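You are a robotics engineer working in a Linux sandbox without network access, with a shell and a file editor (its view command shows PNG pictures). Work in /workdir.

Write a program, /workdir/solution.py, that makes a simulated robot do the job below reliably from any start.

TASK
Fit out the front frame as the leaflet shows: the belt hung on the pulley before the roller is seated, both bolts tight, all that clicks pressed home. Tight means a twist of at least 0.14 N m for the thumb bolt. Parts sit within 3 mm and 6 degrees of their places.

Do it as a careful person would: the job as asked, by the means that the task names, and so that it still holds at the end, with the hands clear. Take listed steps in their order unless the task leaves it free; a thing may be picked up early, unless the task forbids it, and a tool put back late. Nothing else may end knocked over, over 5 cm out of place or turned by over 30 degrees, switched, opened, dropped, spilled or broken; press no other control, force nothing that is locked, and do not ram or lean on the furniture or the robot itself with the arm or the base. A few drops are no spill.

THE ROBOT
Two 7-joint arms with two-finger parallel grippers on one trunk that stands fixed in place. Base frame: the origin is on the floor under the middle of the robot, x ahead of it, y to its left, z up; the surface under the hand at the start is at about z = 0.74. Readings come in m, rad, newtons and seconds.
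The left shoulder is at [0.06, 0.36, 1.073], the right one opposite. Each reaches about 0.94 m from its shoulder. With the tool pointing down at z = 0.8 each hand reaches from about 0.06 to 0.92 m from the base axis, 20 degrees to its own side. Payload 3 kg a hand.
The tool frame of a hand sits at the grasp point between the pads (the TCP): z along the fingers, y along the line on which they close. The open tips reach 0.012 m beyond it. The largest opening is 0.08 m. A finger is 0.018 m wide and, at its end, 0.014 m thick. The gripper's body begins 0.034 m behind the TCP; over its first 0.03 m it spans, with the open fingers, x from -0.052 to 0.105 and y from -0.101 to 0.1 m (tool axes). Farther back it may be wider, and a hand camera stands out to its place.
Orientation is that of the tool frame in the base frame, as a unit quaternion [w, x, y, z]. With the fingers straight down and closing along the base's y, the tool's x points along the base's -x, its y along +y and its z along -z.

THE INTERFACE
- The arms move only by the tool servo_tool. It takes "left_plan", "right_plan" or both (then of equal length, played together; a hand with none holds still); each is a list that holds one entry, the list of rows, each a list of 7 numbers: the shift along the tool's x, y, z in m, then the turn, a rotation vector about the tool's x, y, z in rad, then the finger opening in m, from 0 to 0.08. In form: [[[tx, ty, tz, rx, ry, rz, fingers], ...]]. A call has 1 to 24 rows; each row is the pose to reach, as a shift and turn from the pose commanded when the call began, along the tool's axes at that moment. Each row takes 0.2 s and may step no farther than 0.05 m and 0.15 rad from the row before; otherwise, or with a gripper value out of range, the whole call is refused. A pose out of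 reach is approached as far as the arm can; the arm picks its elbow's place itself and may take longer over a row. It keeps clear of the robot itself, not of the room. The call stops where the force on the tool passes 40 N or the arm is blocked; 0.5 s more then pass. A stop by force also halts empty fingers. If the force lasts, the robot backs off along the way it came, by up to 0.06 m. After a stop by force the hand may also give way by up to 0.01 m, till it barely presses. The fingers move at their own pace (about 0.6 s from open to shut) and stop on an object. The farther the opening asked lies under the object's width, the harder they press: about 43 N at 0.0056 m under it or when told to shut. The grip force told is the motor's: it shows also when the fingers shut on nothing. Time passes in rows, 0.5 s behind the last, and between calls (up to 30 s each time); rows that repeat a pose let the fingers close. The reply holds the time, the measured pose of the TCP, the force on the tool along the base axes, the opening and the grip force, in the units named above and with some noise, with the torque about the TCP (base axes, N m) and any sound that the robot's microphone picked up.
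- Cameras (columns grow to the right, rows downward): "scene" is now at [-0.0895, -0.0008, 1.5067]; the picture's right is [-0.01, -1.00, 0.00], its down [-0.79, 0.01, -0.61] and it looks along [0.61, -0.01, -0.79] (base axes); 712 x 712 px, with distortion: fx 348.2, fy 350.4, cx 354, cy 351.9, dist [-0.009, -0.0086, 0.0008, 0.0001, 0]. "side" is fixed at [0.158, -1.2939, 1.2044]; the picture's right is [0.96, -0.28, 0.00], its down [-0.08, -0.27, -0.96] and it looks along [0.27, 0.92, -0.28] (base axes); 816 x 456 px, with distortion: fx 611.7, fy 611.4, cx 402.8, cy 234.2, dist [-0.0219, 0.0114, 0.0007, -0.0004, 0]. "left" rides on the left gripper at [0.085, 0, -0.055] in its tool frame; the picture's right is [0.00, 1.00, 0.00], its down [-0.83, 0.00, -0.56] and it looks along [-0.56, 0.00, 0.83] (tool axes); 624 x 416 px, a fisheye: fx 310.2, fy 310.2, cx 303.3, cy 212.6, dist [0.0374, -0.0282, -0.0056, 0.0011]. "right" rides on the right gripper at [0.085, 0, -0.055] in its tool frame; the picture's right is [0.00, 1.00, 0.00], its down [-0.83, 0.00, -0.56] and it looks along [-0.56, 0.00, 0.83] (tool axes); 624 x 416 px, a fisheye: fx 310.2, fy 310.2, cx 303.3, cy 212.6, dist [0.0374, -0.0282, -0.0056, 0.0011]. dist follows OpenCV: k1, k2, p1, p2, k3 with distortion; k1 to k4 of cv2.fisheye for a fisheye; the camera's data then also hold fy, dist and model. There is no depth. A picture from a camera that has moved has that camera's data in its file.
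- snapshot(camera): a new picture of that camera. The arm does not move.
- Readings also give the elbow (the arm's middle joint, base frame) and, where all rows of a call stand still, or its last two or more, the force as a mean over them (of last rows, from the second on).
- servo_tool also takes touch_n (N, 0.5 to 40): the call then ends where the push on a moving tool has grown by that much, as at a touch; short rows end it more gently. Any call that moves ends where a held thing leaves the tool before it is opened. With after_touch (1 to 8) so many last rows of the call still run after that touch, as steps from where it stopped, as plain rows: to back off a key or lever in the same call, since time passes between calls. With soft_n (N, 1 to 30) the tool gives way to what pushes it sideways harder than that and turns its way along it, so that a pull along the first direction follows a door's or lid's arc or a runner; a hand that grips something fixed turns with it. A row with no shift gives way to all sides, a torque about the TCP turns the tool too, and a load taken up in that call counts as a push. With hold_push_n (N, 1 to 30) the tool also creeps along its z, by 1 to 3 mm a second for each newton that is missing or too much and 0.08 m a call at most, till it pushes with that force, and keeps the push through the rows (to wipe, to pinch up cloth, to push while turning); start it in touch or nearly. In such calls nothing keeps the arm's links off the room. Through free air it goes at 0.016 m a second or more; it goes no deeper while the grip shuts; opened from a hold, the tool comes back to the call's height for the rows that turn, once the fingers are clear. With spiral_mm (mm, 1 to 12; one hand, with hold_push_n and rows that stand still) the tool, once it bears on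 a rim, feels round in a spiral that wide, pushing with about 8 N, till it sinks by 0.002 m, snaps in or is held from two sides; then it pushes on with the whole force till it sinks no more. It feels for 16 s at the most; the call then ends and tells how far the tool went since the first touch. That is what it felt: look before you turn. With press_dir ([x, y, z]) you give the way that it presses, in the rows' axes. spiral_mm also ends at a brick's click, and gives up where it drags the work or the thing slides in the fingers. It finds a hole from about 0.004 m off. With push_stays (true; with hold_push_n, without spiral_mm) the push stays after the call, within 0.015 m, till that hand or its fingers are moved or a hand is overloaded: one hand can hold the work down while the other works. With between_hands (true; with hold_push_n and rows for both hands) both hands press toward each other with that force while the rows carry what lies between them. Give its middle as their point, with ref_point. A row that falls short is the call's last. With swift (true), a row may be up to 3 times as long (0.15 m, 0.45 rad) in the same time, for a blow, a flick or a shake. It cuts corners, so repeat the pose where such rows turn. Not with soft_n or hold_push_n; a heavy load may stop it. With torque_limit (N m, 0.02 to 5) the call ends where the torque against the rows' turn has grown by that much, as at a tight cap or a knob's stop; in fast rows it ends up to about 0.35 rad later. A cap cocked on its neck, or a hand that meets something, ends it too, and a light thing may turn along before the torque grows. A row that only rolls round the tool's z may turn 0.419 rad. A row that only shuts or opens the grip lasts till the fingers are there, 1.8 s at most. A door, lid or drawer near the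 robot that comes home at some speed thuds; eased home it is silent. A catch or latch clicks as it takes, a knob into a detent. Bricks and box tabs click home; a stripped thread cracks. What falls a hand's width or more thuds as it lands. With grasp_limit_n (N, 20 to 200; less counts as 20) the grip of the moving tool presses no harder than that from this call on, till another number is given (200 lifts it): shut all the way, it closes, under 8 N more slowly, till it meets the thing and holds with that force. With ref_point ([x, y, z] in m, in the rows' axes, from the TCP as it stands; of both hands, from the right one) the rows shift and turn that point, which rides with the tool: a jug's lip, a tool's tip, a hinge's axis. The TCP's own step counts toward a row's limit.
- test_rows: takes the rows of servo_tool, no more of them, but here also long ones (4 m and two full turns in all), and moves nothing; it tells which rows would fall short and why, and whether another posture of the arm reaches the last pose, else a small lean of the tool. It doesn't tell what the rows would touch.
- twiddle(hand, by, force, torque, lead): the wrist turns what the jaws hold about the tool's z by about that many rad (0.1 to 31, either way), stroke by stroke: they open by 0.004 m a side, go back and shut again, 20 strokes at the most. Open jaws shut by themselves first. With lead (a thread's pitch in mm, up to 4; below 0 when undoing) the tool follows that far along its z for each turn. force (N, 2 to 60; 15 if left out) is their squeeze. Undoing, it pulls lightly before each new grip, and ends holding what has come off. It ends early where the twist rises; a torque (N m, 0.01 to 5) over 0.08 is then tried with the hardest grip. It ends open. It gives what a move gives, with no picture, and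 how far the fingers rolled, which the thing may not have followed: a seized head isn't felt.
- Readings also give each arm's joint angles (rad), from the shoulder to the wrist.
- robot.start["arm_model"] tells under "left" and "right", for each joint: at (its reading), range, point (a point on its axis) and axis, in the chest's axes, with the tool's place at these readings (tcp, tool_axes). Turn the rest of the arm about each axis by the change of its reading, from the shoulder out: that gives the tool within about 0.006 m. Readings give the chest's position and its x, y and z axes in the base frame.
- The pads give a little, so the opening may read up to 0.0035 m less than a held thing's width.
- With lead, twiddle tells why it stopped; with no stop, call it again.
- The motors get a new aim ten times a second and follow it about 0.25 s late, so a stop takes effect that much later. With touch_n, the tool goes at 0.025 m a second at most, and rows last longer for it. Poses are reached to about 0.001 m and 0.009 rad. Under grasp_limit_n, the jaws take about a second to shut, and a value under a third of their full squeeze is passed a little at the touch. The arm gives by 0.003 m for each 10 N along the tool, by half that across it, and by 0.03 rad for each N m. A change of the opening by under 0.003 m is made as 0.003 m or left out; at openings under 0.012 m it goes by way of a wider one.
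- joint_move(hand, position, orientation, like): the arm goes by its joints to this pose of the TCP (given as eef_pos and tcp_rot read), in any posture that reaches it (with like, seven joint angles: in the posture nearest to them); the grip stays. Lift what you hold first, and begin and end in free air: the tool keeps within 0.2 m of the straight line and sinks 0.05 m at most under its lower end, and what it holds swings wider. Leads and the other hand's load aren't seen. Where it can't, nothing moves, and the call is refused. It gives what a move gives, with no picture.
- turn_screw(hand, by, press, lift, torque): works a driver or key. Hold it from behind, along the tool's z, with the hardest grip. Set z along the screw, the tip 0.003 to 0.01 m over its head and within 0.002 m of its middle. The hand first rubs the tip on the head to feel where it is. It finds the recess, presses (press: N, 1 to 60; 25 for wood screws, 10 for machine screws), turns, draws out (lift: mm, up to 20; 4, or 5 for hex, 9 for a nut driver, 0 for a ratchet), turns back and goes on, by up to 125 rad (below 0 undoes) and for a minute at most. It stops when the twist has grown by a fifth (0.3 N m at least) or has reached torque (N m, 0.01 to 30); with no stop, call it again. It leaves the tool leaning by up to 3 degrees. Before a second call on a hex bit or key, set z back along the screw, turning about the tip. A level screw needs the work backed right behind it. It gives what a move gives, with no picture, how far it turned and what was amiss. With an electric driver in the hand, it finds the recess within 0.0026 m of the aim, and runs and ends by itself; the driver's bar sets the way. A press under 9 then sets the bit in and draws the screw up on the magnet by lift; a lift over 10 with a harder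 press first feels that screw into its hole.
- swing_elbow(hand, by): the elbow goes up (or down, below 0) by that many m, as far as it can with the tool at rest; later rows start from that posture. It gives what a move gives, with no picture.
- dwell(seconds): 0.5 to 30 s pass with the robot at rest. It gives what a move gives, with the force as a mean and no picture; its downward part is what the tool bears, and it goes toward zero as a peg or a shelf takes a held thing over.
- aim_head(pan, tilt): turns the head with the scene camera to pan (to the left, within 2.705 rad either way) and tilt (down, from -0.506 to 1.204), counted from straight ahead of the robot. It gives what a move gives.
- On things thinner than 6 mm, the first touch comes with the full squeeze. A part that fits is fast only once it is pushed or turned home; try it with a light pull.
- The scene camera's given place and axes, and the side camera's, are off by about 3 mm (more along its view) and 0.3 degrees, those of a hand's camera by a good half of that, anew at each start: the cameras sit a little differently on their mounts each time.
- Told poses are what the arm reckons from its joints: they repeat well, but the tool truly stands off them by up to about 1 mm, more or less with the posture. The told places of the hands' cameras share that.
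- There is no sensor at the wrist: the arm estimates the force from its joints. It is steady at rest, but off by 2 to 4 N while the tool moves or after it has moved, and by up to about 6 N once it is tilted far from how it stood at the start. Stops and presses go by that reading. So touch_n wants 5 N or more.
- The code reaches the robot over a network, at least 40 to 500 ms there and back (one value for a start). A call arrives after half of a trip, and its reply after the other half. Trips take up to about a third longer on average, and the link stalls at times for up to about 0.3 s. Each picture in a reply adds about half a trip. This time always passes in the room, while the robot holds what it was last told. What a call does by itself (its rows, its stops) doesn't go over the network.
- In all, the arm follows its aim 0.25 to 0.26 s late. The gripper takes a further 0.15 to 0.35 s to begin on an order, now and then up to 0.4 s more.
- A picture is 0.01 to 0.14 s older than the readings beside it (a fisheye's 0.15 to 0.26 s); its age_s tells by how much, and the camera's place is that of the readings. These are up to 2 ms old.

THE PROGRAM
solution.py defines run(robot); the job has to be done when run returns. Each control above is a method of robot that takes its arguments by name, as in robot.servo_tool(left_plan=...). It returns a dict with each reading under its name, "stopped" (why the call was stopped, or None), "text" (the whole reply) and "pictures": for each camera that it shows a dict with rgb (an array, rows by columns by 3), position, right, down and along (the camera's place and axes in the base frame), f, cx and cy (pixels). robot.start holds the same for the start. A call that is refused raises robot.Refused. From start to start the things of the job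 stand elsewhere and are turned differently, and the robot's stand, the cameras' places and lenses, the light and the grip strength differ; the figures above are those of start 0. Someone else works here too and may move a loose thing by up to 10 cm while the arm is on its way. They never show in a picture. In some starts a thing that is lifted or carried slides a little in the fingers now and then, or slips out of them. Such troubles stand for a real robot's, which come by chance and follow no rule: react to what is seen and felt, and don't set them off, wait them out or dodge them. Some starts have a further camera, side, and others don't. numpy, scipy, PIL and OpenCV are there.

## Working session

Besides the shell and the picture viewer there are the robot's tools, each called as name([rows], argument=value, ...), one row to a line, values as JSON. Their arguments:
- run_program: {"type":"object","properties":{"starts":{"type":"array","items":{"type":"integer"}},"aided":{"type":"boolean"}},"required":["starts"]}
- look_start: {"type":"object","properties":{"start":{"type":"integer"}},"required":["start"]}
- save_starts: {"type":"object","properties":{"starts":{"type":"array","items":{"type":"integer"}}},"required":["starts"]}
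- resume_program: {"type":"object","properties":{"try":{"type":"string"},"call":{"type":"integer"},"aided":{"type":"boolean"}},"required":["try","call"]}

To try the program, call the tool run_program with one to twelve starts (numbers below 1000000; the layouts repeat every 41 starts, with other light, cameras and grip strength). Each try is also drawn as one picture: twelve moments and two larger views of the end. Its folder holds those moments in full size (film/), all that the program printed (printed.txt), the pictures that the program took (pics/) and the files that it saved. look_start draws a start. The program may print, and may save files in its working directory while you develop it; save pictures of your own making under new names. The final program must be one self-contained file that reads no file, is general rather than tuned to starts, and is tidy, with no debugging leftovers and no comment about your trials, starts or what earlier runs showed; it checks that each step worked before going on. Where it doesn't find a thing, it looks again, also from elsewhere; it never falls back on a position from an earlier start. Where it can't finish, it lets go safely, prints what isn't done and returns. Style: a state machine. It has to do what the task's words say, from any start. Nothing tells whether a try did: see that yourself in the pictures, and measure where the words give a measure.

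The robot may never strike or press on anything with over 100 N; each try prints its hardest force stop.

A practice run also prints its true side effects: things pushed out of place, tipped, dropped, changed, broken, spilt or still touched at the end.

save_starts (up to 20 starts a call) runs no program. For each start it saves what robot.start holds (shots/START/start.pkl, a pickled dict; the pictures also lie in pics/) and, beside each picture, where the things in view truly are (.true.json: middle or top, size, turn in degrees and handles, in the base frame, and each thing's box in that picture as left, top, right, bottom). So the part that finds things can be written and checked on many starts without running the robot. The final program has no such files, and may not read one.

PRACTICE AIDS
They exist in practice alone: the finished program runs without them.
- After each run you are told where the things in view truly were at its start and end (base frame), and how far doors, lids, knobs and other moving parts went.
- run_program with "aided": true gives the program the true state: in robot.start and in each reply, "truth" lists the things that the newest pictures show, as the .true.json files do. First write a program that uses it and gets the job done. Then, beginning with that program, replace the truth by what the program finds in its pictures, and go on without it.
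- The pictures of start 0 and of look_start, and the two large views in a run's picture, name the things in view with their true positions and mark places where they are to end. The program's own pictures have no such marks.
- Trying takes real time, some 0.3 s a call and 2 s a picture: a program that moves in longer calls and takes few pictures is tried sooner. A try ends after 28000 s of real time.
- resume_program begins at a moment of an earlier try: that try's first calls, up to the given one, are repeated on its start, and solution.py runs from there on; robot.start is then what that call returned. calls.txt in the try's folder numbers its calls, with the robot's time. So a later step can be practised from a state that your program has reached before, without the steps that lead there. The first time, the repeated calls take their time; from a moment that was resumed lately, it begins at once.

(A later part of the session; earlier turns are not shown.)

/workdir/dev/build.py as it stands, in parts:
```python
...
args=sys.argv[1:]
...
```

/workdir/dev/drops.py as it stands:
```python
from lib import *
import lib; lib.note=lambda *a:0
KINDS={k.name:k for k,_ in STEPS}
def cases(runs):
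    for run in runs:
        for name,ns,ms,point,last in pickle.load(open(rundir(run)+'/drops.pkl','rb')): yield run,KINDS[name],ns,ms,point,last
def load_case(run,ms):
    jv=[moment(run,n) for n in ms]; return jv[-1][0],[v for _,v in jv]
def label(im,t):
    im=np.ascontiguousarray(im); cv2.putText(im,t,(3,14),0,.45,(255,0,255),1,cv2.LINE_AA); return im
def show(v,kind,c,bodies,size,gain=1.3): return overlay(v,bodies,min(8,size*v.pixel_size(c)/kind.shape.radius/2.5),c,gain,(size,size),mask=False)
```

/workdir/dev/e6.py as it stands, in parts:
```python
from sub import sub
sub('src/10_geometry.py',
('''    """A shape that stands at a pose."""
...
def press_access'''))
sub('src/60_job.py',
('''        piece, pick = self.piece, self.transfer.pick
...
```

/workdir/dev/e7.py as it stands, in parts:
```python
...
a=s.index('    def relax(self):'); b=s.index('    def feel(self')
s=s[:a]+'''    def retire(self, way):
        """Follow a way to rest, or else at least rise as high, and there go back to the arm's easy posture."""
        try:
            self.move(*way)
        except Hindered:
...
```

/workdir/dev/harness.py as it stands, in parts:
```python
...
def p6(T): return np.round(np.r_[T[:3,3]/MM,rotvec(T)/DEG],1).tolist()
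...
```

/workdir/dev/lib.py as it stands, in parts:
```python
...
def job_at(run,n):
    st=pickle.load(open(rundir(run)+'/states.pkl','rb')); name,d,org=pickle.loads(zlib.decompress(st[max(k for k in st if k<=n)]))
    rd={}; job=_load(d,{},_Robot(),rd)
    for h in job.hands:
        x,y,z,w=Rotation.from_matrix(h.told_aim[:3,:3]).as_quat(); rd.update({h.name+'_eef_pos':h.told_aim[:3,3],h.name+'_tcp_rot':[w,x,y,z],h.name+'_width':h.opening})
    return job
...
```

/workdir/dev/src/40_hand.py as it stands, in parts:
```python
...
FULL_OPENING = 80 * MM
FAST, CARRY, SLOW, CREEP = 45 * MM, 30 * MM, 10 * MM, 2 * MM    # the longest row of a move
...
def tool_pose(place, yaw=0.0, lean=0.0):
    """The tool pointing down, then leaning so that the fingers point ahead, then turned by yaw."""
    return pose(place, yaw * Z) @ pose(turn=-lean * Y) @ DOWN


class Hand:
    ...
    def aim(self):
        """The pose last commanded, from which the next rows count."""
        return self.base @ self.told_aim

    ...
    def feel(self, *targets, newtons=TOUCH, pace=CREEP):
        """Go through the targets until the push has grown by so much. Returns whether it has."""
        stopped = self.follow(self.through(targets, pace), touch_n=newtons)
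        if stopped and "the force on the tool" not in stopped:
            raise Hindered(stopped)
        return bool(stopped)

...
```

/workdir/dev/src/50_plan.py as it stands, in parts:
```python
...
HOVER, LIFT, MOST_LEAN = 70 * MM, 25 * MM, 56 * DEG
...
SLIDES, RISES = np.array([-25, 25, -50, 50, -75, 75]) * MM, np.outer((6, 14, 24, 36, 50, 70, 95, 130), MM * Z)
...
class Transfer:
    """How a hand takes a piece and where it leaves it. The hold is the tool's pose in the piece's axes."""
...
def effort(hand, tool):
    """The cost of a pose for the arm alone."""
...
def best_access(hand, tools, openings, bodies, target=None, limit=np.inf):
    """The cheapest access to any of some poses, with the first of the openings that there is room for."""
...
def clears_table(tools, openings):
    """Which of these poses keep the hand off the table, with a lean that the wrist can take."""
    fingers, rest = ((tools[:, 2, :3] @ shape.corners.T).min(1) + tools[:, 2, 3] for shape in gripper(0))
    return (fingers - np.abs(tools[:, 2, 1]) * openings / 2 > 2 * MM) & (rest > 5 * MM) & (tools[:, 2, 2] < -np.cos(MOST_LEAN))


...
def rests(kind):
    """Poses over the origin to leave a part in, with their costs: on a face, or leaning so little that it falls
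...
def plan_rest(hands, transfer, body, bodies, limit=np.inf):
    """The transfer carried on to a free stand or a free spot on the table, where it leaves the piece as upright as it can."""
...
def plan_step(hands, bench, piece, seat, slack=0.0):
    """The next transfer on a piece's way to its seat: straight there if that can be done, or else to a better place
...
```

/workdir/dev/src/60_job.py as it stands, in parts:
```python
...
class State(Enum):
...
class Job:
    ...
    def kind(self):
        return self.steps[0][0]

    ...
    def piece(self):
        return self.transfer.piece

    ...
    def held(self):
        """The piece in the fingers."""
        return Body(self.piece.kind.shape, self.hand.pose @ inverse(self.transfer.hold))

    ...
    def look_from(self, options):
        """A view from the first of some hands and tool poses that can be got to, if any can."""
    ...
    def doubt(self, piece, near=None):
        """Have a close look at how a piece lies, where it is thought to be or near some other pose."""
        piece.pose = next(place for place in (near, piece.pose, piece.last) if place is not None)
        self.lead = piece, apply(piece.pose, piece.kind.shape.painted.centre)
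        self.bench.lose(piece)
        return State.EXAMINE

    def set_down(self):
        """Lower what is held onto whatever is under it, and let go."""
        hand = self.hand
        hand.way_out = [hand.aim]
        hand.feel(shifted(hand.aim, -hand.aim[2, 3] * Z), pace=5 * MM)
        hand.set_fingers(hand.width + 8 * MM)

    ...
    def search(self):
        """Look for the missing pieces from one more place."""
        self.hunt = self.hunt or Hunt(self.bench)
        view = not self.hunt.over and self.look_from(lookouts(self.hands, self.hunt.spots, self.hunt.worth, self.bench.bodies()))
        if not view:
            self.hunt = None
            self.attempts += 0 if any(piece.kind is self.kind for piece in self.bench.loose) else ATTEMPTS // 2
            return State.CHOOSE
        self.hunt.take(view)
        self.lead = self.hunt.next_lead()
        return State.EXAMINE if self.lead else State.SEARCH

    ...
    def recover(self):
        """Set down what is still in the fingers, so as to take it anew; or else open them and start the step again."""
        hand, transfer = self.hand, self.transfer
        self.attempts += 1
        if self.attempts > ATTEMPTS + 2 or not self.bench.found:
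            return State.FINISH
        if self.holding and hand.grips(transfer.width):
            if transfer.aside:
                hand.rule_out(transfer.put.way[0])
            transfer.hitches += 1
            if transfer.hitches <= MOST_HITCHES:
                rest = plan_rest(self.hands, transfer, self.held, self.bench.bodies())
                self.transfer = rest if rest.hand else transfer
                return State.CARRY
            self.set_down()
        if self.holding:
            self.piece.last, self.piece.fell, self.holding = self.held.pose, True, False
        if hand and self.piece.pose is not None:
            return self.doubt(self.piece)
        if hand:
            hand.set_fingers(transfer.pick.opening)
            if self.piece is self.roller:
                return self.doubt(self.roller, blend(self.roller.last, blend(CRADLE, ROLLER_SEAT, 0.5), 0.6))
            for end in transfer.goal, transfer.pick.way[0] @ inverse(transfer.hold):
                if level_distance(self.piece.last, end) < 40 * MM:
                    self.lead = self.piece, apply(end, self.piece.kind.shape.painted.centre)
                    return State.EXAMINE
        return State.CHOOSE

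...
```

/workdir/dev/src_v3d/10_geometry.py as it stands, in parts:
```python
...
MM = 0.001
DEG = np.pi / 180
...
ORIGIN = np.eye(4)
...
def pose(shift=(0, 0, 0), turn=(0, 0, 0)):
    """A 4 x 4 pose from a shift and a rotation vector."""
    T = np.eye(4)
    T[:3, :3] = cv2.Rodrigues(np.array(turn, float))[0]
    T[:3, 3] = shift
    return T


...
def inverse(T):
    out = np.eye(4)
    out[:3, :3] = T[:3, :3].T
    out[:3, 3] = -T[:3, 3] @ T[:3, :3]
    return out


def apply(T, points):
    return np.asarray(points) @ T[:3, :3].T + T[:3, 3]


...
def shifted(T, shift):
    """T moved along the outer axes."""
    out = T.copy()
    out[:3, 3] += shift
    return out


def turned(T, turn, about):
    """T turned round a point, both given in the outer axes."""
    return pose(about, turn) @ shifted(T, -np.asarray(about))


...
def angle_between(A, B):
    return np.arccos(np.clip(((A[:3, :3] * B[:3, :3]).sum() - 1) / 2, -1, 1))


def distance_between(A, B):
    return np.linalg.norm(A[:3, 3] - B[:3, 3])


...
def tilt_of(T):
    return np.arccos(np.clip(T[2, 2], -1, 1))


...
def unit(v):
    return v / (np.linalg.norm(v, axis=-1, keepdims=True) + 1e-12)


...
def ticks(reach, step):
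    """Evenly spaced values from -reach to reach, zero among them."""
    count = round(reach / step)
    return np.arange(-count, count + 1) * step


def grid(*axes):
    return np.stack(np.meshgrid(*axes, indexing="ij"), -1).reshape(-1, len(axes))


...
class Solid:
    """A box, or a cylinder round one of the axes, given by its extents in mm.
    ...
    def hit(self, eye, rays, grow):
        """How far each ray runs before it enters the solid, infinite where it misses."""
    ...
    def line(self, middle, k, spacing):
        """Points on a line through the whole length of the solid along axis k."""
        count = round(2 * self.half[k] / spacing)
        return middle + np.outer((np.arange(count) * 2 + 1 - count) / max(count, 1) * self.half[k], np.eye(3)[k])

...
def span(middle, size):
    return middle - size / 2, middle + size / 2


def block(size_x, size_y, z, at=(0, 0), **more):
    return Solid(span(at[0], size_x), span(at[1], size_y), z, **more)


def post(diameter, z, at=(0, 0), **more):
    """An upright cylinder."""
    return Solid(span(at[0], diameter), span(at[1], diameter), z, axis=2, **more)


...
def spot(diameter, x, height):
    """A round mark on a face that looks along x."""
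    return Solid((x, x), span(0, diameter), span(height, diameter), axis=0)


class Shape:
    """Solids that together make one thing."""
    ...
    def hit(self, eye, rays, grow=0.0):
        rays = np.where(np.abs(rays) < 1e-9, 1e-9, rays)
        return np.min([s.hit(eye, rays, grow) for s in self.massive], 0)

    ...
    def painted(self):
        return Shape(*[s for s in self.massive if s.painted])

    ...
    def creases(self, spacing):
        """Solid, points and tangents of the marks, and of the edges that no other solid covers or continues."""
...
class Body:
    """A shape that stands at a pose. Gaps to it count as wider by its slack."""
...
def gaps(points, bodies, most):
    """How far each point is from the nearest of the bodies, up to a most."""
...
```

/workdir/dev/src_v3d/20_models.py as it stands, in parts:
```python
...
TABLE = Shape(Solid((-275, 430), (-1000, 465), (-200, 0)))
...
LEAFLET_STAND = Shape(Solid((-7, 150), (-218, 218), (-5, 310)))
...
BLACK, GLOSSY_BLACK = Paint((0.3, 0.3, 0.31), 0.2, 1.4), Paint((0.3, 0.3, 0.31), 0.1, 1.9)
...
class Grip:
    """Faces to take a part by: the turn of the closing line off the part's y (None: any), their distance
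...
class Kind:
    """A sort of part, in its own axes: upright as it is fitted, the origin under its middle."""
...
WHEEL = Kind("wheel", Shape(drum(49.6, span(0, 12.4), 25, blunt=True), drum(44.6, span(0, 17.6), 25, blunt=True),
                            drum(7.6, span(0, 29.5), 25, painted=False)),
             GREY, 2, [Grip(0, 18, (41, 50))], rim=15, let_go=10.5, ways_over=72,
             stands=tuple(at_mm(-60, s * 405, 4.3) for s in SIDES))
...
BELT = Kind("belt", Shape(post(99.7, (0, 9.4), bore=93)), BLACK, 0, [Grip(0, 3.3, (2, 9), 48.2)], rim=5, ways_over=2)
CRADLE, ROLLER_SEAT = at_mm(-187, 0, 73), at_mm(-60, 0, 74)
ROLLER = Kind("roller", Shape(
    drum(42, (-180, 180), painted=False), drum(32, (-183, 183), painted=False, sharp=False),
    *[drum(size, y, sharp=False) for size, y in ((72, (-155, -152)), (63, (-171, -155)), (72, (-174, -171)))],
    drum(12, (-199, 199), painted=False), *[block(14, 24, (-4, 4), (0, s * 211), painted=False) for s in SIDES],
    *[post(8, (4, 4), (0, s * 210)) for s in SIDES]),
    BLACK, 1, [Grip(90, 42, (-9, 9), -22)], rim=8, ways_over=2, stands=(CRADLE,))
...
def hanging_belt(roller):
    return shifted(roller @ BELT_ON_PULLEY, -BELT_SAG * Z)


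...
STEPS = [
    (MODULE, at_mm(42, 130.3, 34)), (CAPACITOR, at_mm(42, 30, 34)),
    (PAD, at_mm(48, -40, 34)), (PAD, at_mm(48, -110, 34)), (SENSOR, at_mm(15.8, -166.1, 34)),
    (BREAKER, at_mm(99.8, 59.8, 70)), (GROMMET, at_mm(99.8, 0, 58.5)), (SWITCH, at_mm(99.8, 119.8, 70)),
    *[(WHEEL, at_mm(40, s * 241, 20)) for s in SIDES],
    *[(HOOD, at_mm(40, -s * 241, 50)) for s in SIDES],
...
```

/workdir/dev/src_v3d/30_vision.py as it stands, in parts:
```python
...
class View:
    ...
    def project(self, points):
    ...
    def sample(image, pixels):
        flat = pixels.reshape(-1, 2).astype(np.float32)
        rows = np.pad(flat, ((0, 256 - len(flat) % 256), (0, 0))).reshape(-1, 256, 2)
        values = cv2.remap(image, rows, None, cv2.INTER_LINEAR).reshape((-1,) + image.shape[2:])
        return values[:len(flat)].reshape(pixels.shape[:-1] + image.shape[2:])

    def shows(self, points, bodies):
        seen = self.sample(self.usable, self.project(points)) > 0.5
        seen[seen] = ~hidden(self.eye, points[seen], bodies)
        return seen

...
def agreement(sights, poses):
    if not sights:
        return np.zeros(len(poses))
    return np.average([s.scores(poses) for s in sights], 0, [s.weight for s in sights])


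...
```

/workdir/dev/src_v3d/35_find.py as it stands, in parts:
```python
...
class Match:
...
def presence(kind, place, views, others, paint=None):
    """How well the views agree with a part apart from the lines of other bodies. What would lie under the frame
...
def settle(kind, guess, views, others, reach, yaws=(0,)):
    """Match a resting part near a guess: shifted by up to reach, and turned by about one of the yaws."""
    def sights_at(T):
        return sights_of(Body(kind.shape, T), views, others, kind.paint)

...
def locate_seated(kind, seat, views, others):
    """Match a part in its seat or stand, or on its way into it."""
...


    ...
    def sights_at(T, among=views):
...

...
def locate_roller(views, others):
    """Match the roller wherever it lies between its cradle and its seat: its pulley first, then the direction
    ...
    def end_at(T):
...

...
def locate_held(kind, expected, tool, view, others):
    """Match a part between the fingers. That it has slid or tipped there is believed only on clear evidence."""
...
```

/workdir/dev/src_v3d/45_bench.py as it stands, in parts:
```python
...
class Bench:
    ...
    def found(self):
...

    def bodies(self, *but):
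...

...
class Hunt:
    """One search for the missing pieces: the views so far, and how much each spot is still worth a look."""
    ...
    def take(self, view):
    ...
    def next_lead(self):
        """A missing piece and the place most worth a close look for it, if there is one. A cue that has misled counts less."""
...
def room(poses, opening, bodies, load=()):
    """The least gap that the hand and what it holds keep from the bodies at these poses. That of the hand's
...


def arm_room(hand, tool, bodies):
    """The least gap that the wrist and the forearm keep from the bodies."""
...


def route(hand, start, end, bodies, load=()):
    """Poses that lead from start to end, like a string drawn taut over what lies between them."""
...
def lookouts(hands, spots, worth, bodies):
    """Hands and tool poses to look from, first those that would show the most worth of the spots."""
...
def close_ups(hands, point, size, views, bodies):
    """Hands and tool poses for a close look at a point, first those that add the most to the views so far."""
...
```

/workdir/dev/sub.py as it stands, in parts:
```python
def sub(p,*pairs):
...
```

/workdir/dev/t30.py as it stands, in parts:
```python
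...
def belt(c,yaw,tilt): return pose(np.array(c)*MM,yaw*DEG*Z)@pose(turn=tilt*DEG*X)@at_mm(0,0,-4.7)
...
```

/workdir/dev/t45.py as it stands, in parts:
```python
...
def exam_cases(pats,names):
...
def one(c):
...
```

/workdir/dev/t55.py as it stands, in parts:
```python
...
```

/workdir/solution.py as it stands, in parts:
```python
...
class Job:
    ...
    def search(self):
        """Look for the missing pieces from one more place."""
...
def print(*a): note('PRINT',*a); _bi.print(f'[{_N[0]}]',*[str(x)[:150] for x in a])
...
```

```bash
cd /workdir/dev; cp -r src src_v3e; cat build.py; python build.py final; python - <<'E'
import ast,re,collections
s=open('/workdir/solution.py').read(); t=ast.parse(s)
words=collections.Counter()
for n in ast.walk(t):
    if isinstance(n,ast.Name) and isinstance(n.ctx,ast.Load): words[n.id]+=1
    if isinstance(n,ast.Attribute) and isinstance(n.ctx,ast.Load): words[n.attr]+=1
defs=set()
for n in ast.walk(t):
    if isinstance(n,(ast.FunctionDef,ast.ClassDef)): defs.add(n.name)
    if isinstance(n,ast.Name) and isinstance(n.ctx,ast.Store): defs.add(n.id)
    if isinstance(n,ast.Attribute) and isinstance(n.ctx,ast.Store): defs.add(n.attr)
    if isinstance(n,ast.arg): defs.add(n.arg)
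    if isinstance(n,ast.alias): defs.add(n.asname or n.name)
print('unused',sorted(d for d in defs if not words[d]))
import builtins
print('undefined',sorted({n.id for n in ast.walk(t) if isinstance(n,ast.Name)}-defs-set(dir(builtins))))
for f in ast.walk(t):
    if isinstance(f,ast.FunctionDef):
        st={n.id for n in ast.walk(f) if isinstance(n,ast.Name) and isinstance(n.ctx,ast.Store)}|{a.arg for a in f.args.args}; ld={n.id for n in ast.walk(f) if isinstance(n,ast.Name) and isinstance(n.ctx,ast.Load)}
        if st-ld-{'_','self'}: print(f.name,st-ld-{'_','self'})
L=s.split('\n'); print('long lines',collections.Counter(len(l)//5*5 for l in L if len(l)>115))
print([ (i,l) for i,l in enumerate(L) if re.search(r'dbg|DBG|note\(|mark\(|truth|open\(',l)])
E
grep -n "#" ../solution.py | grep -v -- "-----" | cut -c1-170; sed -n 1,40p ../solution.py
```

```text
"""build.py final | [skip=a,b] [stop=kind] [resume=RUN:CALL,...] [extra.py]: concatenate src/*.py into solution.py"""
import glob,sys,pickle,base64
src=''.join(open(f).read() for f in sorted(glob.glob('/workdir/dev/src/*.py')))
args=sys.argv[1:]
if args==['final']: src=''.join(l for l in src.splitlines(True) if '#DBG' not in l)
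else:
    src+='\n\n'; extra=''
    for a in args:
        if a.startswith('skip='): src+=f'SKIP={a[5:].split(",")}\n'
        elif a[0].isupper(): src+=a+'\n'
        elif a.startswith('stop='): src+=f'STOP={a[5:]!r}\n'
        elif a.startswith('resume='):
            out=[]
            for e in a[7:].split(','):
                run,n=e.split(':'); d=glob.glob(f'/workdir/runs/{run}*')[0]; n=int(n)
                clock=[float(l.split()[1]) for l in open(d+'/calls.txt') if l.split()[0]==str(n)][0]
                out.append((clock,n,base64.b64encode(pickle.load(open(d+'/states.pkl','rb'))[n]).decode()))
            src+=f'RESUME={out!r}\n'
        else: extra+='\n\n'+open('/workdir/dev/'+a).read()
    src+=open('/workdir/dev/harness.py').read()+extra
compile(src,'solution.py','exec')
open('/workdir/solution.py','w').write(src); print(len(src.splitlines()),'lines')
2437 lines
unused ['_', '__init__', 'advance', 'approach', 'carry', 'choose', 'examine', 'finish', 'grasp', 'inspect', 'orient', 'press', 'recover', 'rehang', 'release', 'search', 'slide', 'thread', 'tighten']
undefined ['trouble']
long lines Counter({115: 41, 120: 35, 125: 19, 130: 8, 135: 1})
[]
333:# Sizes are in mm. The bench axes have their origin on the table under the middle of the frame,
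334:# x along its arms toward the beam, y to the left and z up.
389:    on_top: bool = False    # it stands out only on the faces that look up
419:    ways_round: int         # how many turns about z look and fit alike; 0 for any
421:    rim: float              # how far above its seat it first meets the frame
424:    let_go: float = 0       # how far above its seat the fingers have to leave it
425:    stands: tuple = ()      # the holders on the bench that are made for it
426:    ways_over: int = 1      # how many turns about y look and fit alike
427:    mouth: Solid = None     # where it is hollow and looks pitch dark
491:# The belt round the pulley's axis, in the roller's axes, and how far below that it hangs.
494:# Its way there, as shift and yaw: over the shaft, past the frame's arm, across the flange with the held side
495:# leading, and sideways into the groove.
498:ROLLER_PLAY = 46 * MM       # how far the roller can lie off the middle of its cradle
528:# The leaflet's steps in their order, as the kind of part and its seat. The belt's seat rides on the roller,
529:# and the belt is seen to once more when that has been moved.
568:            self.usable[(np.hypot(u, v) > 1) | (v > 0.56 - 0.2 * u * u)] = 0     # the lens's rim and the hand's body
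799:    PLAY = spread_of(0.4, 0.08)     # what is left unexplained from one posture to the next
832:SIGHT_RANGE = 0.4       # from how far a hand's camera still tells the parts apart
1133:FAST, CARRY, SLOW, CREEP = 45 * MM, 30 * MM, 10 * MM, 2 * MM    # the longest row of a move
1134:TOUCH, LIGHT_PUSH, FIRM_PUSH, HARD_PUSH = 8, 14, 27, 35    # N
1392:    last: np.ndarray = None     # where it was last known
1595:REGRASP = 20    # the cost of having to set a part down and take it again
1597:# How a hand may be off a loose part: turned about the vertical and about its own x, and shifted along its y.
1995:ATTEMPTS = 20                   # for each step
1996:REPLANS, MOST_HITCHES = 25, 2   # for each transfer
1998:BOLT_TWIST, BOLT_SWEEP, BOLT_WINDINGS = 0.14, 84 * DEG, 24      # N m; one stroke; the most pairs of strokes in one go
2038:            except Exception as trouble:    # whatever it is, the hands have to be got clear
2205:        for hand in self.hands if self.kind is BELT else ():    # so near the trunk, only the easy posture leaves the wrist room
import itertools
from collections import Counter
from copy import copy
from dataclasses import dataclass, replace
from enum import Enum, auto
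from functools import cache, cached_property
from operator import attrgetter, itemgetter

import cv2
import numpy as np
from scipy.ndimage import maximum_filter1d
from scipy.signal import argrelextrema
from scipy.spatial.transform import Rotation

MM = 0.001
DEG = np.pi / 180
X, Y, Z = np.eye(3)
ORIGIN = np.eye(4)


# ------------------------------------------------------------------ poses

def pose(shift=(0, 0, 0), turn=(0, 0, 0)):
    """A 4 x 4 pose from a shift and a rotation vector."""
    T = np.eye(4)
    T[:3, :3] = cv2.Rodrigues(np.array(turn, float))[0]
    T[:3, 3] = shift
    return T


def at_mm(x, y, z=0):
    return pose(np.array([x, y, z]) * MM)


def inverse(T):
    out = np.eye(4)
    out[:3, :3] = T[:3, :3].T
    out[:3, 3] = -T[:3, 3] @ T[:3, :3]
    return out
```

```bash
cd /workdir/dev; python -c "import black" 2>&1 | tail -1; awk 'length>120 && !/#DBG/{print substr(FILENAME,5,2) ":" FNR ":" $0}' src/*.py
```

```text
ModuleNotFoundError: No module named 'black'
10:266:        lines = [(np.full(len(points), s.blunt), points, tangents) for s, points, tangents in self.creases(spacing) + flanks]
20:46:NEXT_JOB = Shape(*[Solid(span(x, 18), (-600, -481), (0, 13)) for x in (-215, -168)], Solid((-280, -40), (-900, -600), (0, 14)),
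20:113:        return [turned(ORIGIN, angle * Y, self.shape.centre) for angle in np.linspace(0, 2 * np.pi, self.ways_over, False)]
20:141:HOOD = Kind("hood", Shape(block(62.6, 36, (0, 28))), GLOSSY_BLACK, 2, [Grip(90, 63, (9, 28)), Grip(0, 36.5, (21.5, 28))],
20:153:ROLLER_END = Kind("roller's end", Shape(block(14, 24, (-4, 4), (0, -211)), post(8, (4, 4), (0, -210))), None, 1, [], rim=0)
20:154:BOLT = Kind("thumb bolt", Shape(post(24, (28, 40)), post(12, (21.5, 28), painted=False), post(6, (0, 21.5), painted=False)),
30:31:        small.rgb, small.shades, small.usable = (cv2.resize(image, None, fx=1 / times, fy=1 / times, interpolation=cv2.INTER_AREA)
30:99:            self.painted[paint] = cv2.morphologyEx(cv2.GaussianBlur(ripple, (0, 0), 2), cv2.MORPH_OPEN, np.ones((19, 19)))
35:87:    return [(clarity, place) for clarity, place in found if gaps(place + painted.centre[None] * Z, others, 2 * least) > least]
35:91:    """The same for the middle of a part that may lie on its side or on top of something else: clarity, cue and point."""
35:93:    depth = np.min([body.hit(99 * Z, unit(above)) for body in others if body.shape not in (LEAFLET_STAND, ROLLER.shape)], 0)
35:166:                    yield replace(match, score=np.mean([presence(kind, match.pose, views, others, cue) for cue in cues]))
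35:177:    return max((settle(kind, shifted(seat, rise * MM * Z), views, others, 1.5 * MM) for rise in np.arange(0, kind.rim - 2, 2)),
35:200:    shades = np.concatenate([view.sample(view.shades, view.project(points[view.shows(points, bodies)])) for view in views])
35:238:    others = [body for body in others if np.linalg.norm(body.centre - point) < body.shape.radius + kind.shape.radius + 0.1]
35:264:            places = np.array([turned(place, turn, pivot[:3, 3]) for turn in grid(ticks(10, 0.5), 0, ticks(12, 1)) * DEG])
35:266:            place = places[np.argmax(agreement(sights_at(ROLLER.shape, place, among), places) - 0.03 * unsupported / MM)]
35:267:            place = max((end_at(place @ pose(turn=roll * DEG * Y)) for roll in ticks(90, 6)), key=attrgetter("score")).pose
40:101:        return np.vstack([flange, wrists, wrists + 0.085 * hinges, wrists + 0.06 * hinges + forearm, wrists + 2 * forearm,
40:138:        self.clicked |= any(line.startswith("heard") and ("snap" in line or "click" in line) for line in reply["text"].splitlines())
40:144:        rows = 8 * max(max(distance_between(a, b) / pace, angle_between(a, b) / 0.135) for a, b in zip(marks, marks[1:]))
45:59:            return [piece for piece in self.missing if not piece.fell and (piece.last is None or tilt_of(piece.last) < 20 * DEG)]
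45:121:        return np.exp(-(np.linalg.norm((spots - apply(piece.last, piece.kind.shape.painted.centre))[..., :2], axis=-1) / 0.12) ** 2)
45:137:        """A missing piece and the place most worth a close look for it, if there is one. A cue that has misled counts less."""
45:144:                    if clarity > 0.8 / (1 + len(self.views)) and all(np.linalg.norm(point - old) > 20 * MM for _, old in followed):
45:171:            if room([shifted(T, lift * Z)], hand.opening, bodies, load) > 10 * MM and arm_room(hand, shifted(T, lift * Z), bodies) > 0:
45:203:    for hand, yaw, lean, away in itertools.product(hands, np.arange(0, 360, 20) * DEG, (-12 * DEG, 10 * DEG), (0.13, 0.19)):
45:208:            novelty = min([np.linalg.norm(unit(eye - point) - unit(view.eye - point)) for view in views], default=1 - lean)
50:77:    plumb_gap, along, across = room(plumb, opening, bodies), np.outer(SLIDES, ahead), np.outer(SLIDES, np.cross(ahead, Z))
50:105:    options = [(effort(hand, tool) + 2 * rank, tool, opening) for tool in tools for rank, opening in enumerate(openings)]
50:133:                best = Transfer(cost + pick.cost + put.cost, hand, piece, hold, width, pick, put.way[0] @ inverse(hold), put)
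50:150:        pick = best_access(hand, [tool for tool in tools if tool[2, 2] < -0.5], [20 * MM], bodies, Body(BELT.shape, piece.pose))
50:168:                best = Transfer(cost + pick.cost + put.cost, hand, piece, hold, 9 * MM, pick, put.way[0] @ inverse(hold), put)
50:184:        if not spot[2] and all(np.linalg.norm(spot - other) > 50 * MM for other in chosen) and effort(hand, tool_pose(spot)) < 2:
50:192:    return (fingers - np.abs(tools[:, 2, 1]) * openings / 2 > 2 * MM) & (rest > 5 * MM) & (tools[:, 2, 2] < -np.cos(MOST_LEAN))
50:240:                    found += [(hold, high + low, cost + np.hypot(x, z) / 15)] if cost < 12 and 10 * MM < high + low < 77 * MM else []
50:254:    """The transfer carried on to a free stand or a free spot on the table, where it leaves the piece as upright as it can."""
50:256:    possible = [(cost, rest) for cost, rest in rests(kind) if cost < limit and clears_table((rest @ hold)[None], transfer.width)]
50:268:                return replace(transfer, cost=transfer.cost + cost, goal=put.way[0] @ inverse(hold), put=put, aside=True)
50:296:        tools, wide = tools @ pose(off * Y, tip * X) @ pose(-3 * MM * Z), widths[k] + np.abs([yaw, tip, off]) @ (16 * MM, 8 * MM, 2)
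50:315:            openings = [w for w in np.minimum(wide + np.array([12, 6]) * MM, FULL_OPENING) if room([tool], w, [body]) > 1 * MM]
50:320:                    best = min(best, plan_rest(hands, taken, body, bodies, best.cost - taken.cost), key=attrgetter("cost"))
50:338:        return gaps(rising, bodies, 8 * MM).min() - 0.1 * np.linalg.norm(apply(T - roller.pose, ROLLER.shape.corners), axis=1).max()
50:345:        hold, left = pose(turn=(lean - roll) * Y) @ plumb @ pose(turn=yaw * Z), roll - lean - np.clip(roll - lean, -most, most)
50:359:    The hand keeps well off the belt, which a touch would shift. Only where nothing else helps, it goes nearer to things."""
50:361:        bodies = [Body(b.shape, b.pose, slack * (b.shape is not TABLE) or -2 * MM * (b.shape is BELT.shape and roller.fitted))
60:76:        return route(hand, hand.aim, end, self.bench.bodies(), [self.transfer.load] if self.holding and hand is self.hand else [])
60:169:        view = not self.hunt.over and self.look_from(lookouts(self.hands, self.hunt.spots, self.hunt.worth, self.bench.bodies()))
60:182:            views.append(self.look_from(close_ups(self.hands, point, piece.kind.shape.radius, views, self.bench.bodies())))
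60:222:        for hand in self.hands if self.kind is BELT else ():    # so near the trunk, only the easy posture leaves the wrist room
60:297:            transfer.hold = inverse(locate_held(kind, self.held.pose, hand.pose, view, self.bench.bodies()).pose) @ hand.pose
60:336:        """Turn the bolt in short strokes, which keep the fingers off the roller, until it keeps bearing the twist asked."""
60:363:        return self.doubt(piece) if transfer.aside else State.ADVANCE if hand.clicked and piece.kind.clicks else State.PRESS
```

```bash
cd /workdir/dev; cat > ed.py <<'EOF'
import glob
N={
(10,266):'''        lines = [(np.full(len(points), s.blunt), points, tangents)
                 for s, points, tangents in self.creases(spacing) + flanks]''',
(20,46):'''NEXT_JOB = Shape(*[Solid(span(x, 18), (-600, -481), (0, 13)) for x in (-215, -168)],
                 Solid((-280, -40), (-900, -600), (0, 14)),''',
(20,113):'''        angles = np.linspace(0, 2 * np.pi, self.ways_over, False)
        return [turned(ORIGIN, angle * Y, self.shape.centre) for angle in angles]''',
(20,141):'''HOOD = Kind("hood", Shape(block(62.6, 36, (0, 28))),
            GLOSSY_BLACK, 2, [Grip(90, 63, (9, 28)), Grip(0, 36.5, (21.5, 28))],''',
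(20,153):'''ROLLER_END = Kind("roller's end", Shape(block(14, 24, (-4, 4), (0, -211)), post(8, (4, 4), (0, -210))),
                  None, 1, [], rim=0)''',
(20,154):'''BOLT = Kind("thumb bolt", Shape(post(24, (28, 40)), post(12, (21.5, 28), painted=False),
                                post(6, (0, 21.5), painted=False)),''',
(30,31):'''        small.rgb, small.shades, small.usable = (
            cv2.resize(image, None, fx=1 / times, fy=1 / times, interpolation=cv2.INTER_AREA)''',
(30,99):'''            ripple = cv2.GaussianBlur(ripple, (0, 0), 2)
            self.painted[paint] = cv2.morphologyEx(ripple, cv2.MORPH_OPEN, np.ones((19, 19)))''',
(35,87):'''    return [(clarity, place) for clarity, place in found
            if gaps(place + painted.centre[None] * Z, others, 2 * least) > least]''',
(35,91):'''    """The same for the middle of a part that may lie on its side or on something else: clarity, cue and point."""''',
(35,93):'''    supports = [body for body in others if body.shape not in (LEAFLET_STAND, ROLLER.shape)]
    depth = np.min([body.hit(99 * Z, unit(above)) for body in supports], 0)''',
(35,166):'''                    scores = [presence(kind, match.pose, views, others, cue) for cue in cues]
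                    yield replace(match, score=np.mean(scores))''',
(35,177):'''    rises = np.arange(0, kind.rim - 2, 2) * MM
    return max((settle(kind, shifted(seat, rise * Z), views, others, 1.5 * MM) for rise in rises),''',
(35,200):'''    shades = np.concatenate([view.sample(view.shades, view.project(points[view.shows(points, bodies)]))
                             for view in views])''',
(35,238):'''    others = [body for body in others
              if np.linalg.norm(body.centre - point) < body.shape.radius + kind.shape.radius + 0.1]''',
(35,264):'''            turns = grid(ticks(10, 0.5), 0, ticks(12, 1)) * DEG
            places = np.array([turned(place, turn, pivot[:3, 3]) for turn in turns])''',
(35,266):'''            scores = agreement(sights_at(ROLLER.shape, place, among), places)
            place = places[np.argmax(scores - 0.03 * unsupported / MM)]''',
(35,267):'''            ends = [end_at(place @ pose(turn=roll * DEG * Y)) for roll in ticks(90, 6)]
            place = max(ends, key=attrgetter("score")).pose''',
(40,101):'''        return np.vstack([flange, wrists, wrists + 0.085 * hinges, wrists + 0.06 * hinges + forearm,''',
(40,102):'''                          wrists + 2 * forearm, apply(T, -0.26 * Z)])''',
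(40,138):'''        sounds = [line for line in reply["text"].splitlines() if line.startswith("heard")]
        self.clicked |= any("snap" in sound or "click" in sound for sound in sounds)''',
(40,144):'''        rows = 8 * max(max(distance_between(a, b) / pace, angle_between(a, b) / 0.135)
                       for a, b in itertools.pairwise(marks))''',
(45,59):'''            return [piece for piece in self.missing
                    if not piece.fell and (piece.last is None or tilt_of(piece.last) < 20 * DEG)]''',
(45,121):'''        off = spots - apply(piece.last, piece.kind.shape.painted.centre)
        return np.exp(-(np.linalg.norm(off[..., :2], axis=-1) / 0.12) ** 2)''',
(45,137):'''        """A missing piece and the place most worth a close look for it, if any. A cue that has misled counts less."""''',
(45,144):'''                    fresh = all(np.linalg.norm(point - old) > 20 * MM for _, old in followed)
                    if fresh and clarity > 0.8 / (1 + len(self.views)):''',
(45,171):'''            tool = shifted(T, lift * Z)
            if room([tool], hand.opening, bodies, load) > 10 * MM and arm_room(hand, tool, bodies) > 0:''',
(45,203):'''    yaws, leans = np.arange(0, 360, 20) * DEG, (-12 * DEG, 10 * DEG)
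    for hand, yaw, lean, away in itertools.product(hands, yaws, leans, (0.13, 0.19)):''',
(45,208):'''            apart = [np.linalg.norm(unit(eye - point) - unit(view.eye - point)) for view in views]
            novelty = min(apart, default=1 - lean)''',
(50,77):'''    plumb_gap = room(plumb, opening, bodies)
    along, across = np.outer(SLIDES, ahead), np.outer(SLIDES, np.cross(ahead, Z))''',
(50,105):'''    options = [(effort(hand, tool) + 2 * rank, tool, opening)
               for tool in tools for rank, opening in enumerate(openings)]''',
(50,133):'''                end = put.way[0] @ inverse(hold)
                best = Transfer(cost + pick.cost + put.cost, hand, piece, hold, width, pick, end, put)''',
(50,150):'''        from_above = [tool for tool in tools if tool[2, 2] < -0.5]
        pick = best_access(hand, from_above, [20 * MM], bodies, Body(BELT.shape, piece.pose))''',
(50,168):'''                end = put.way[0] @ inverse(hold)
                best = Transfer(cost + pick.cost + put.cost, hand, piece, hold, 9 * MM, pick, end, put)''',
(50,184):'''        fresh = all(np.linalg.norm(spot - other) > 50 * MM for other in chosen)
        if fresh and not spot[2] and effort(hand, tool_pose(spot)) < 2:''',
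(50,192):'''    tips = fingers - np.abs(tools[:, 2, 1]) * openings / 2
    return (tips > 2 * MM) & (rest > 5 * MM) & (tools[:, 2, 2] < -np.cos(MOST_LEAN))''',
(50,240):'''                    if cost < 12 and 10 * MM < high + low < 77 * MM:
                        found.append((hold, high + low, cost + np.hypot(x, z) / 15))''',
(50,254):'''    """The transfer carried on to a free stand or spot on the table, where it leaves the piece as upright as it can."""''',
(50,256):'''    possible = [(cost, rest) for cost, rest in rests(kind)
                if cost < limit and clears_table((rest @ hold)[None], transfer.width)]''',
(50,268):'''                end = put.way[0] @ inverse(hold)
                return replace(transfer, cost=transfer.cost + cost, goal=end, put=put, aside=True)''',
(50,296):'''        tools = tools @ pose(off * Y, tip * X) @ pose(-3 * MM * Z)
        wide = widths[k] + np.abs([yaw, tip, off]) @ (16 * MM, 8 * MM, 2)''',
(50,315):'''            openings = [opening for opening in np.minimum(wide + np.array([12, 6]) * MM, FULL_OPENING)
                        if room([tool], opening, [body]) > 1 * MM]''',
(50,320):'''                    transfer = plan_rest(hands, taken, body, bodies, best.cost - taken.cost)
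                    best = min(best, transfer, key=attrgetter("cost"))''',
(50,338):'''        moved = np.linalg.norm(apply(T - roller.pose, ROLLER.shape.corners), axis=1).max()
        return gaps(rising, bodies, 8 * MM).min() - 0.1 * moved''',
(50,345):'''        hold = pose(turn=(lean - roll) * Y) @ plumb @ pose(turn=yaw * Z)
        left = roll - lean - np.clip(roll - lean, -most, most)''',
(50,359):'''    The hand keeps well off the belt, which a touch would shift. Only where nothing else helps, it goes nearer."""
    def slack_of(shape):
        return slack * (shape is not TABLE) or -2 * MM * (shape is BELT.shape and roller.fitted)
''',
(50,361):'''        bodies = [Body(body.shape, body.pose, slack_of(body.shape)) for body in bodies]''',
(50,362):None,
(60,76):'''        load = [self.transfer.load] if self.holding and hand is self.hand else []
        return route(hand, hand.aim, end, self.bench.bodies(), load)''',
(60,168):'''        hunt = self.hunt = self.hunt or Hunt(self.bench)''',
(60,169):'''        view = not hunt.over and self.look_from(lookouts(self.hands, hunt.spots, hunt.worth, self.bench.bodies()))''',
(60,182):'''            options = close_ups(self.hands, point, piece.kind.shape.radius, views, self.bench.bodies())
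            views.append(self.look_from(options))''',
(60,222):'''        for hand in self.hands if self.kind is BELT else ():    # near the trunk, the wrist needs the easy posture''',
(60,297):'''            match = locate_held(kind, self.held.pose, hand.pose, view, self.bench.bodies())
            transfer.hold = inverse(match.pose) @ hand.pose''',
(60,336):'''        """Turn the bolt in short strokes, which keep the fingers off the roller, till it bears the twist asked."""''',
(60,363):'''        if transfer.aside:
            return self.doubt(piece)
        return State.ADVANCE if hand.clicked and piece.kind.clicks else State.PRESS''',
}
for f in sorted(glob.glob('src/*.py')):
    k=int(f[4:6]); L=open(f).read().split('\n'); out=[]
    for i,l in enumerate(L,1):
        if (k,i) in N:
            if len(l)<=120: print('replacing short line',k,i,l.strip())
            if N[k,i] is not None: out.append(N[k,i])
        elif (k,i)==(30,32): out.append(' '*12+l.strip())
        else: out.append(l)
    open(f,'w').write('\n'.join(out))
from sub import sub
sub('src/10_geometry.py',('import itertools\nfrom collections import Counter\n','''"""Fit out the front frame as its leaflet shows.

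The frame and the parts are described as boxes and cylinders, and found by matching the edges and colours of those
shapes in the pictures of the head's and the hands' cameras. A planner picks a hand and a grasp for each part; one that
is hard to get at or has fallen over is first set down where it stands free. The state machine Job, at the end of this
file, works through the leaflet's STEPS:

    ORIENT > SEARCH > CHOOSE > APPROACH > GRASP > CARRY > LOWER > RELEASE > PRESS > ADVANCE > CHOOSE ... > FINISH

The belt goes by THREAD or REHANG, a bolt by TIGHTEN, and the roller by SLIDE where it is in the way. A step is done
once its click is heard, its depth or twist is felt or, for belt and roller, its place is seen (INSPECT). Whatever goes
amiss leads to RECOVER, and from there to a new look (EXAMINE, SEARCH) and another attempt.
"""
import itertools
from collections import Counter
from contextlib import suppress
'''))
sub('src/60_job.py',('''        self.hunt.take(view)
        self.lead = self.hunt.next_lead()''','''        hunt.take(view)
        self.lead = hunt.next_lead()'''),
('''        hand.feel(shifted(hand.aim, -hand.aim[2, 3] * Z), pace=5 * MM)
''','''        with suppress(Hindered):
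            hand.feel(shifted(hand.aim, -hand.aim[2, 3] * Z), pace=5 * MM)
'''))
EOF
python ed.py; awk 'length>120 && !/#DBG/{print substr(FILENAME,5,2) ":" FNR ":" $0}' src/*.py; sed -n 27,38p src/30_vision.py; python build.py final; (OMP_NUM_THREADS=1 timeout 200 python t50.py "[2,33]" 1 > /tmp/o1 & OMP_NUM_THREADS=1 timeout 200 python t55.py "[(-182,-224)]" > /tmp/o2; wait); cat /tmp/o1 /tmp/o2; head -30 t45.py; ls ../runs/027* -d
```

```text
replacing short line 40 102 apply(T, -0.26 * Z)])
replacing short line 50 362 for b in bodies]
replacing short line 60 168 self.hunt = self.hunt or Hunt(self.bench)
    def shrunk(self, times):
        """The same view with coarser pixels, in which edges draw from farther off."""
        small = copy(self)
        vars(small).pop("grain", None)
        small.rgb, small.shades, small.usable = (
            cv2.resize(image, None, fx=1 / times, fy=1 / times, interpolation=cv2.INTER_AREA)
            for image in (self.rgb, self.shades, self.usable))
        small.focal, small.middle, small.painted = self.focal / times, (self.middle + 0.5) / times - 0.5, {}
        return small

    def pixel_size(self, point):
        return np.linalg.norm(point - self.eye, axis=-1) / self.focal[0]
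2499 lines
 2 | swi ro0 12 | hoo 14 | bel ro0 0 | cus 16 | 42s
33 | sen 8 | bre ro0 12 | gro ro0 8 | swi a3 2 | bel ro0 1 | 75s
-182 -224 rr0a[-187.   46.] br9a[ 183. -417.] rr0a[-187.    0.] br2[-175. -159.]  46
from drops import *
from multiprocessing import Pool
PALE=Paint((1,1,1),0.5,3)
def exam_cases(pats,names):
    for run in sorted(os.path.basename(d) for p in pats for d in glob.glob(f'/workdir/runs/{p}*')):
        n=0; L=[]; tr=[]
        for l in open(rundir(run)+'/log.txt'):
            if l.startswith('   #'):
                n=int(l.split()[0][1:])
                if 'snapshot' in l: L.append(n)
            if l.startswith('  examined') and any(k in l for k in names): yield run,tuple(L[-3:]),float(l.split()[-2])
def one(c):
    run,ns,old=c; job,vs=load_case(run,ns); p,pt=job.lead; job.bench.follow_up(vs,pt); B=job.bench.bodies(); kind=p.kind
    f=locate_fallen(kind,pt,vs,B,p.last,p.fell); t=true_pose(job,kind,f.pose); cen=apply(f.pose,kind.shape.centre)
    P=apply(f.pose,.7*kind.shape.painted.skin+.3*kind.shape.painted.centre); pale=[v.sample(v.paint(PALE),v.project(P[v.shows(P,B)])).mean() for v in vs]
    S=sights_of(Body(kind.shape,f.pose),[v.without(B,MM,5) for v in vs],B)
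    return f'{run[1:3]}/{run[9:]}#{ns[-1]} old {old:.2f} new {f.score:.2f} {[round(float(s.scores(f.pose[None])[0]),1) for s in S]} pale {np.round(pale,2)} at {(cen/MM).round()} tilt {tilt_of(f.pose)/DEG:.0f}'+(f' TRUE off {np.linalg.norm(t[0]-cen)/MM:.0f} tilt {t[2]}' if t and np.linalg.norm(t[0]-pt)<.05 else '')
if __name__=='__main__':
    with Pool(2) as p:
        for r in p.imap(one,list(exam_cases(sys.argv[1].split(','),sys.argv[2].split(',')))): print(r,flush=True)
../runs/027_start14
```

```bash
cd /workdir/dev; cat > t57.py <<'E'
from t45 import *
for run,ns,old in list(exam_cases(['037_start44','037_start52','035','028'],['roller']))[:3]:
    try: job,vs=load_case(run,ns)
    except Exception as e: print(run,'skip',e); continue
    m=locate_roller(vs,job.bench.bodies()); print(run,old,round(m.score,2),p6(m.pose))
job=job_at('037_start38',318); job.belt.pose=None; job.roller.pose=CRADLE@pose((0,0,.002),(0,.5,0.01))
tf=plan_step(job.hands,job.bench,job.roller,ROLLER_SEAT); print(tf.cost,p6(tf.goal))
job.roller.pose=CRADLE; job.belt.pose=shifted(hanging_belt(CRADLE),(0,.03,-.01)); tf=plan_step(job.hands,job.bench,job.belt,hanging_belt(CRADLE)); print(tf.cost,p6(tf.goal))
for c in list(exam_cases(['038_start54','038_start57'],['switch','sensor','bolt']))[:3]: print(one(c))
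run,ns,_=next(exam_cases(['038_start54'],['wheel'])); job,vs=load_case(run,ns); print([round(locate_seated(WHEEL,s,vs,job.bench.bodies()).score,2) for s in WHEEL.stands])
E
OMP_NUM_THREADS=1 timeout 400 python t57.py
```

```text
028_start14 1.45 1.45 [-81.12  -0.18  73.75   0.11  -2.27  -0.08]
035_start29 0.81 0.81 [-158.34    0.68   76.36  -10.54  -89.26  -12.09]
035_start29 1.08 1.07 [-163.12    3.38   82.63   -5.64  -43.75  -15.21]
0.20154921933450387 [-187.    0.   73.    0.    0.    0.]
4.54691277788421 [-187.   -158.3    59.     89.91   -4.71    4.71]
38/54#216 old 1.47 new 1.47 [1.8, 1.6, 1.9] pale [0. 0. 0.] at [-194.  273.   10.] tilt 0
38/54#393 old 1.55 new 1.55 [1.1, 1.7, 1.7] pale [0.9  0.95 0.95] at [  23. -406.   23.] tilt 3
38/57#127 old 1.69 new 1.69 [2.0, 1.8, 2.0] pale [0. 0. 0.] at [328. 357.  21.] tilt 0
[np.float64(1.43), np.float64(0.0)]
```

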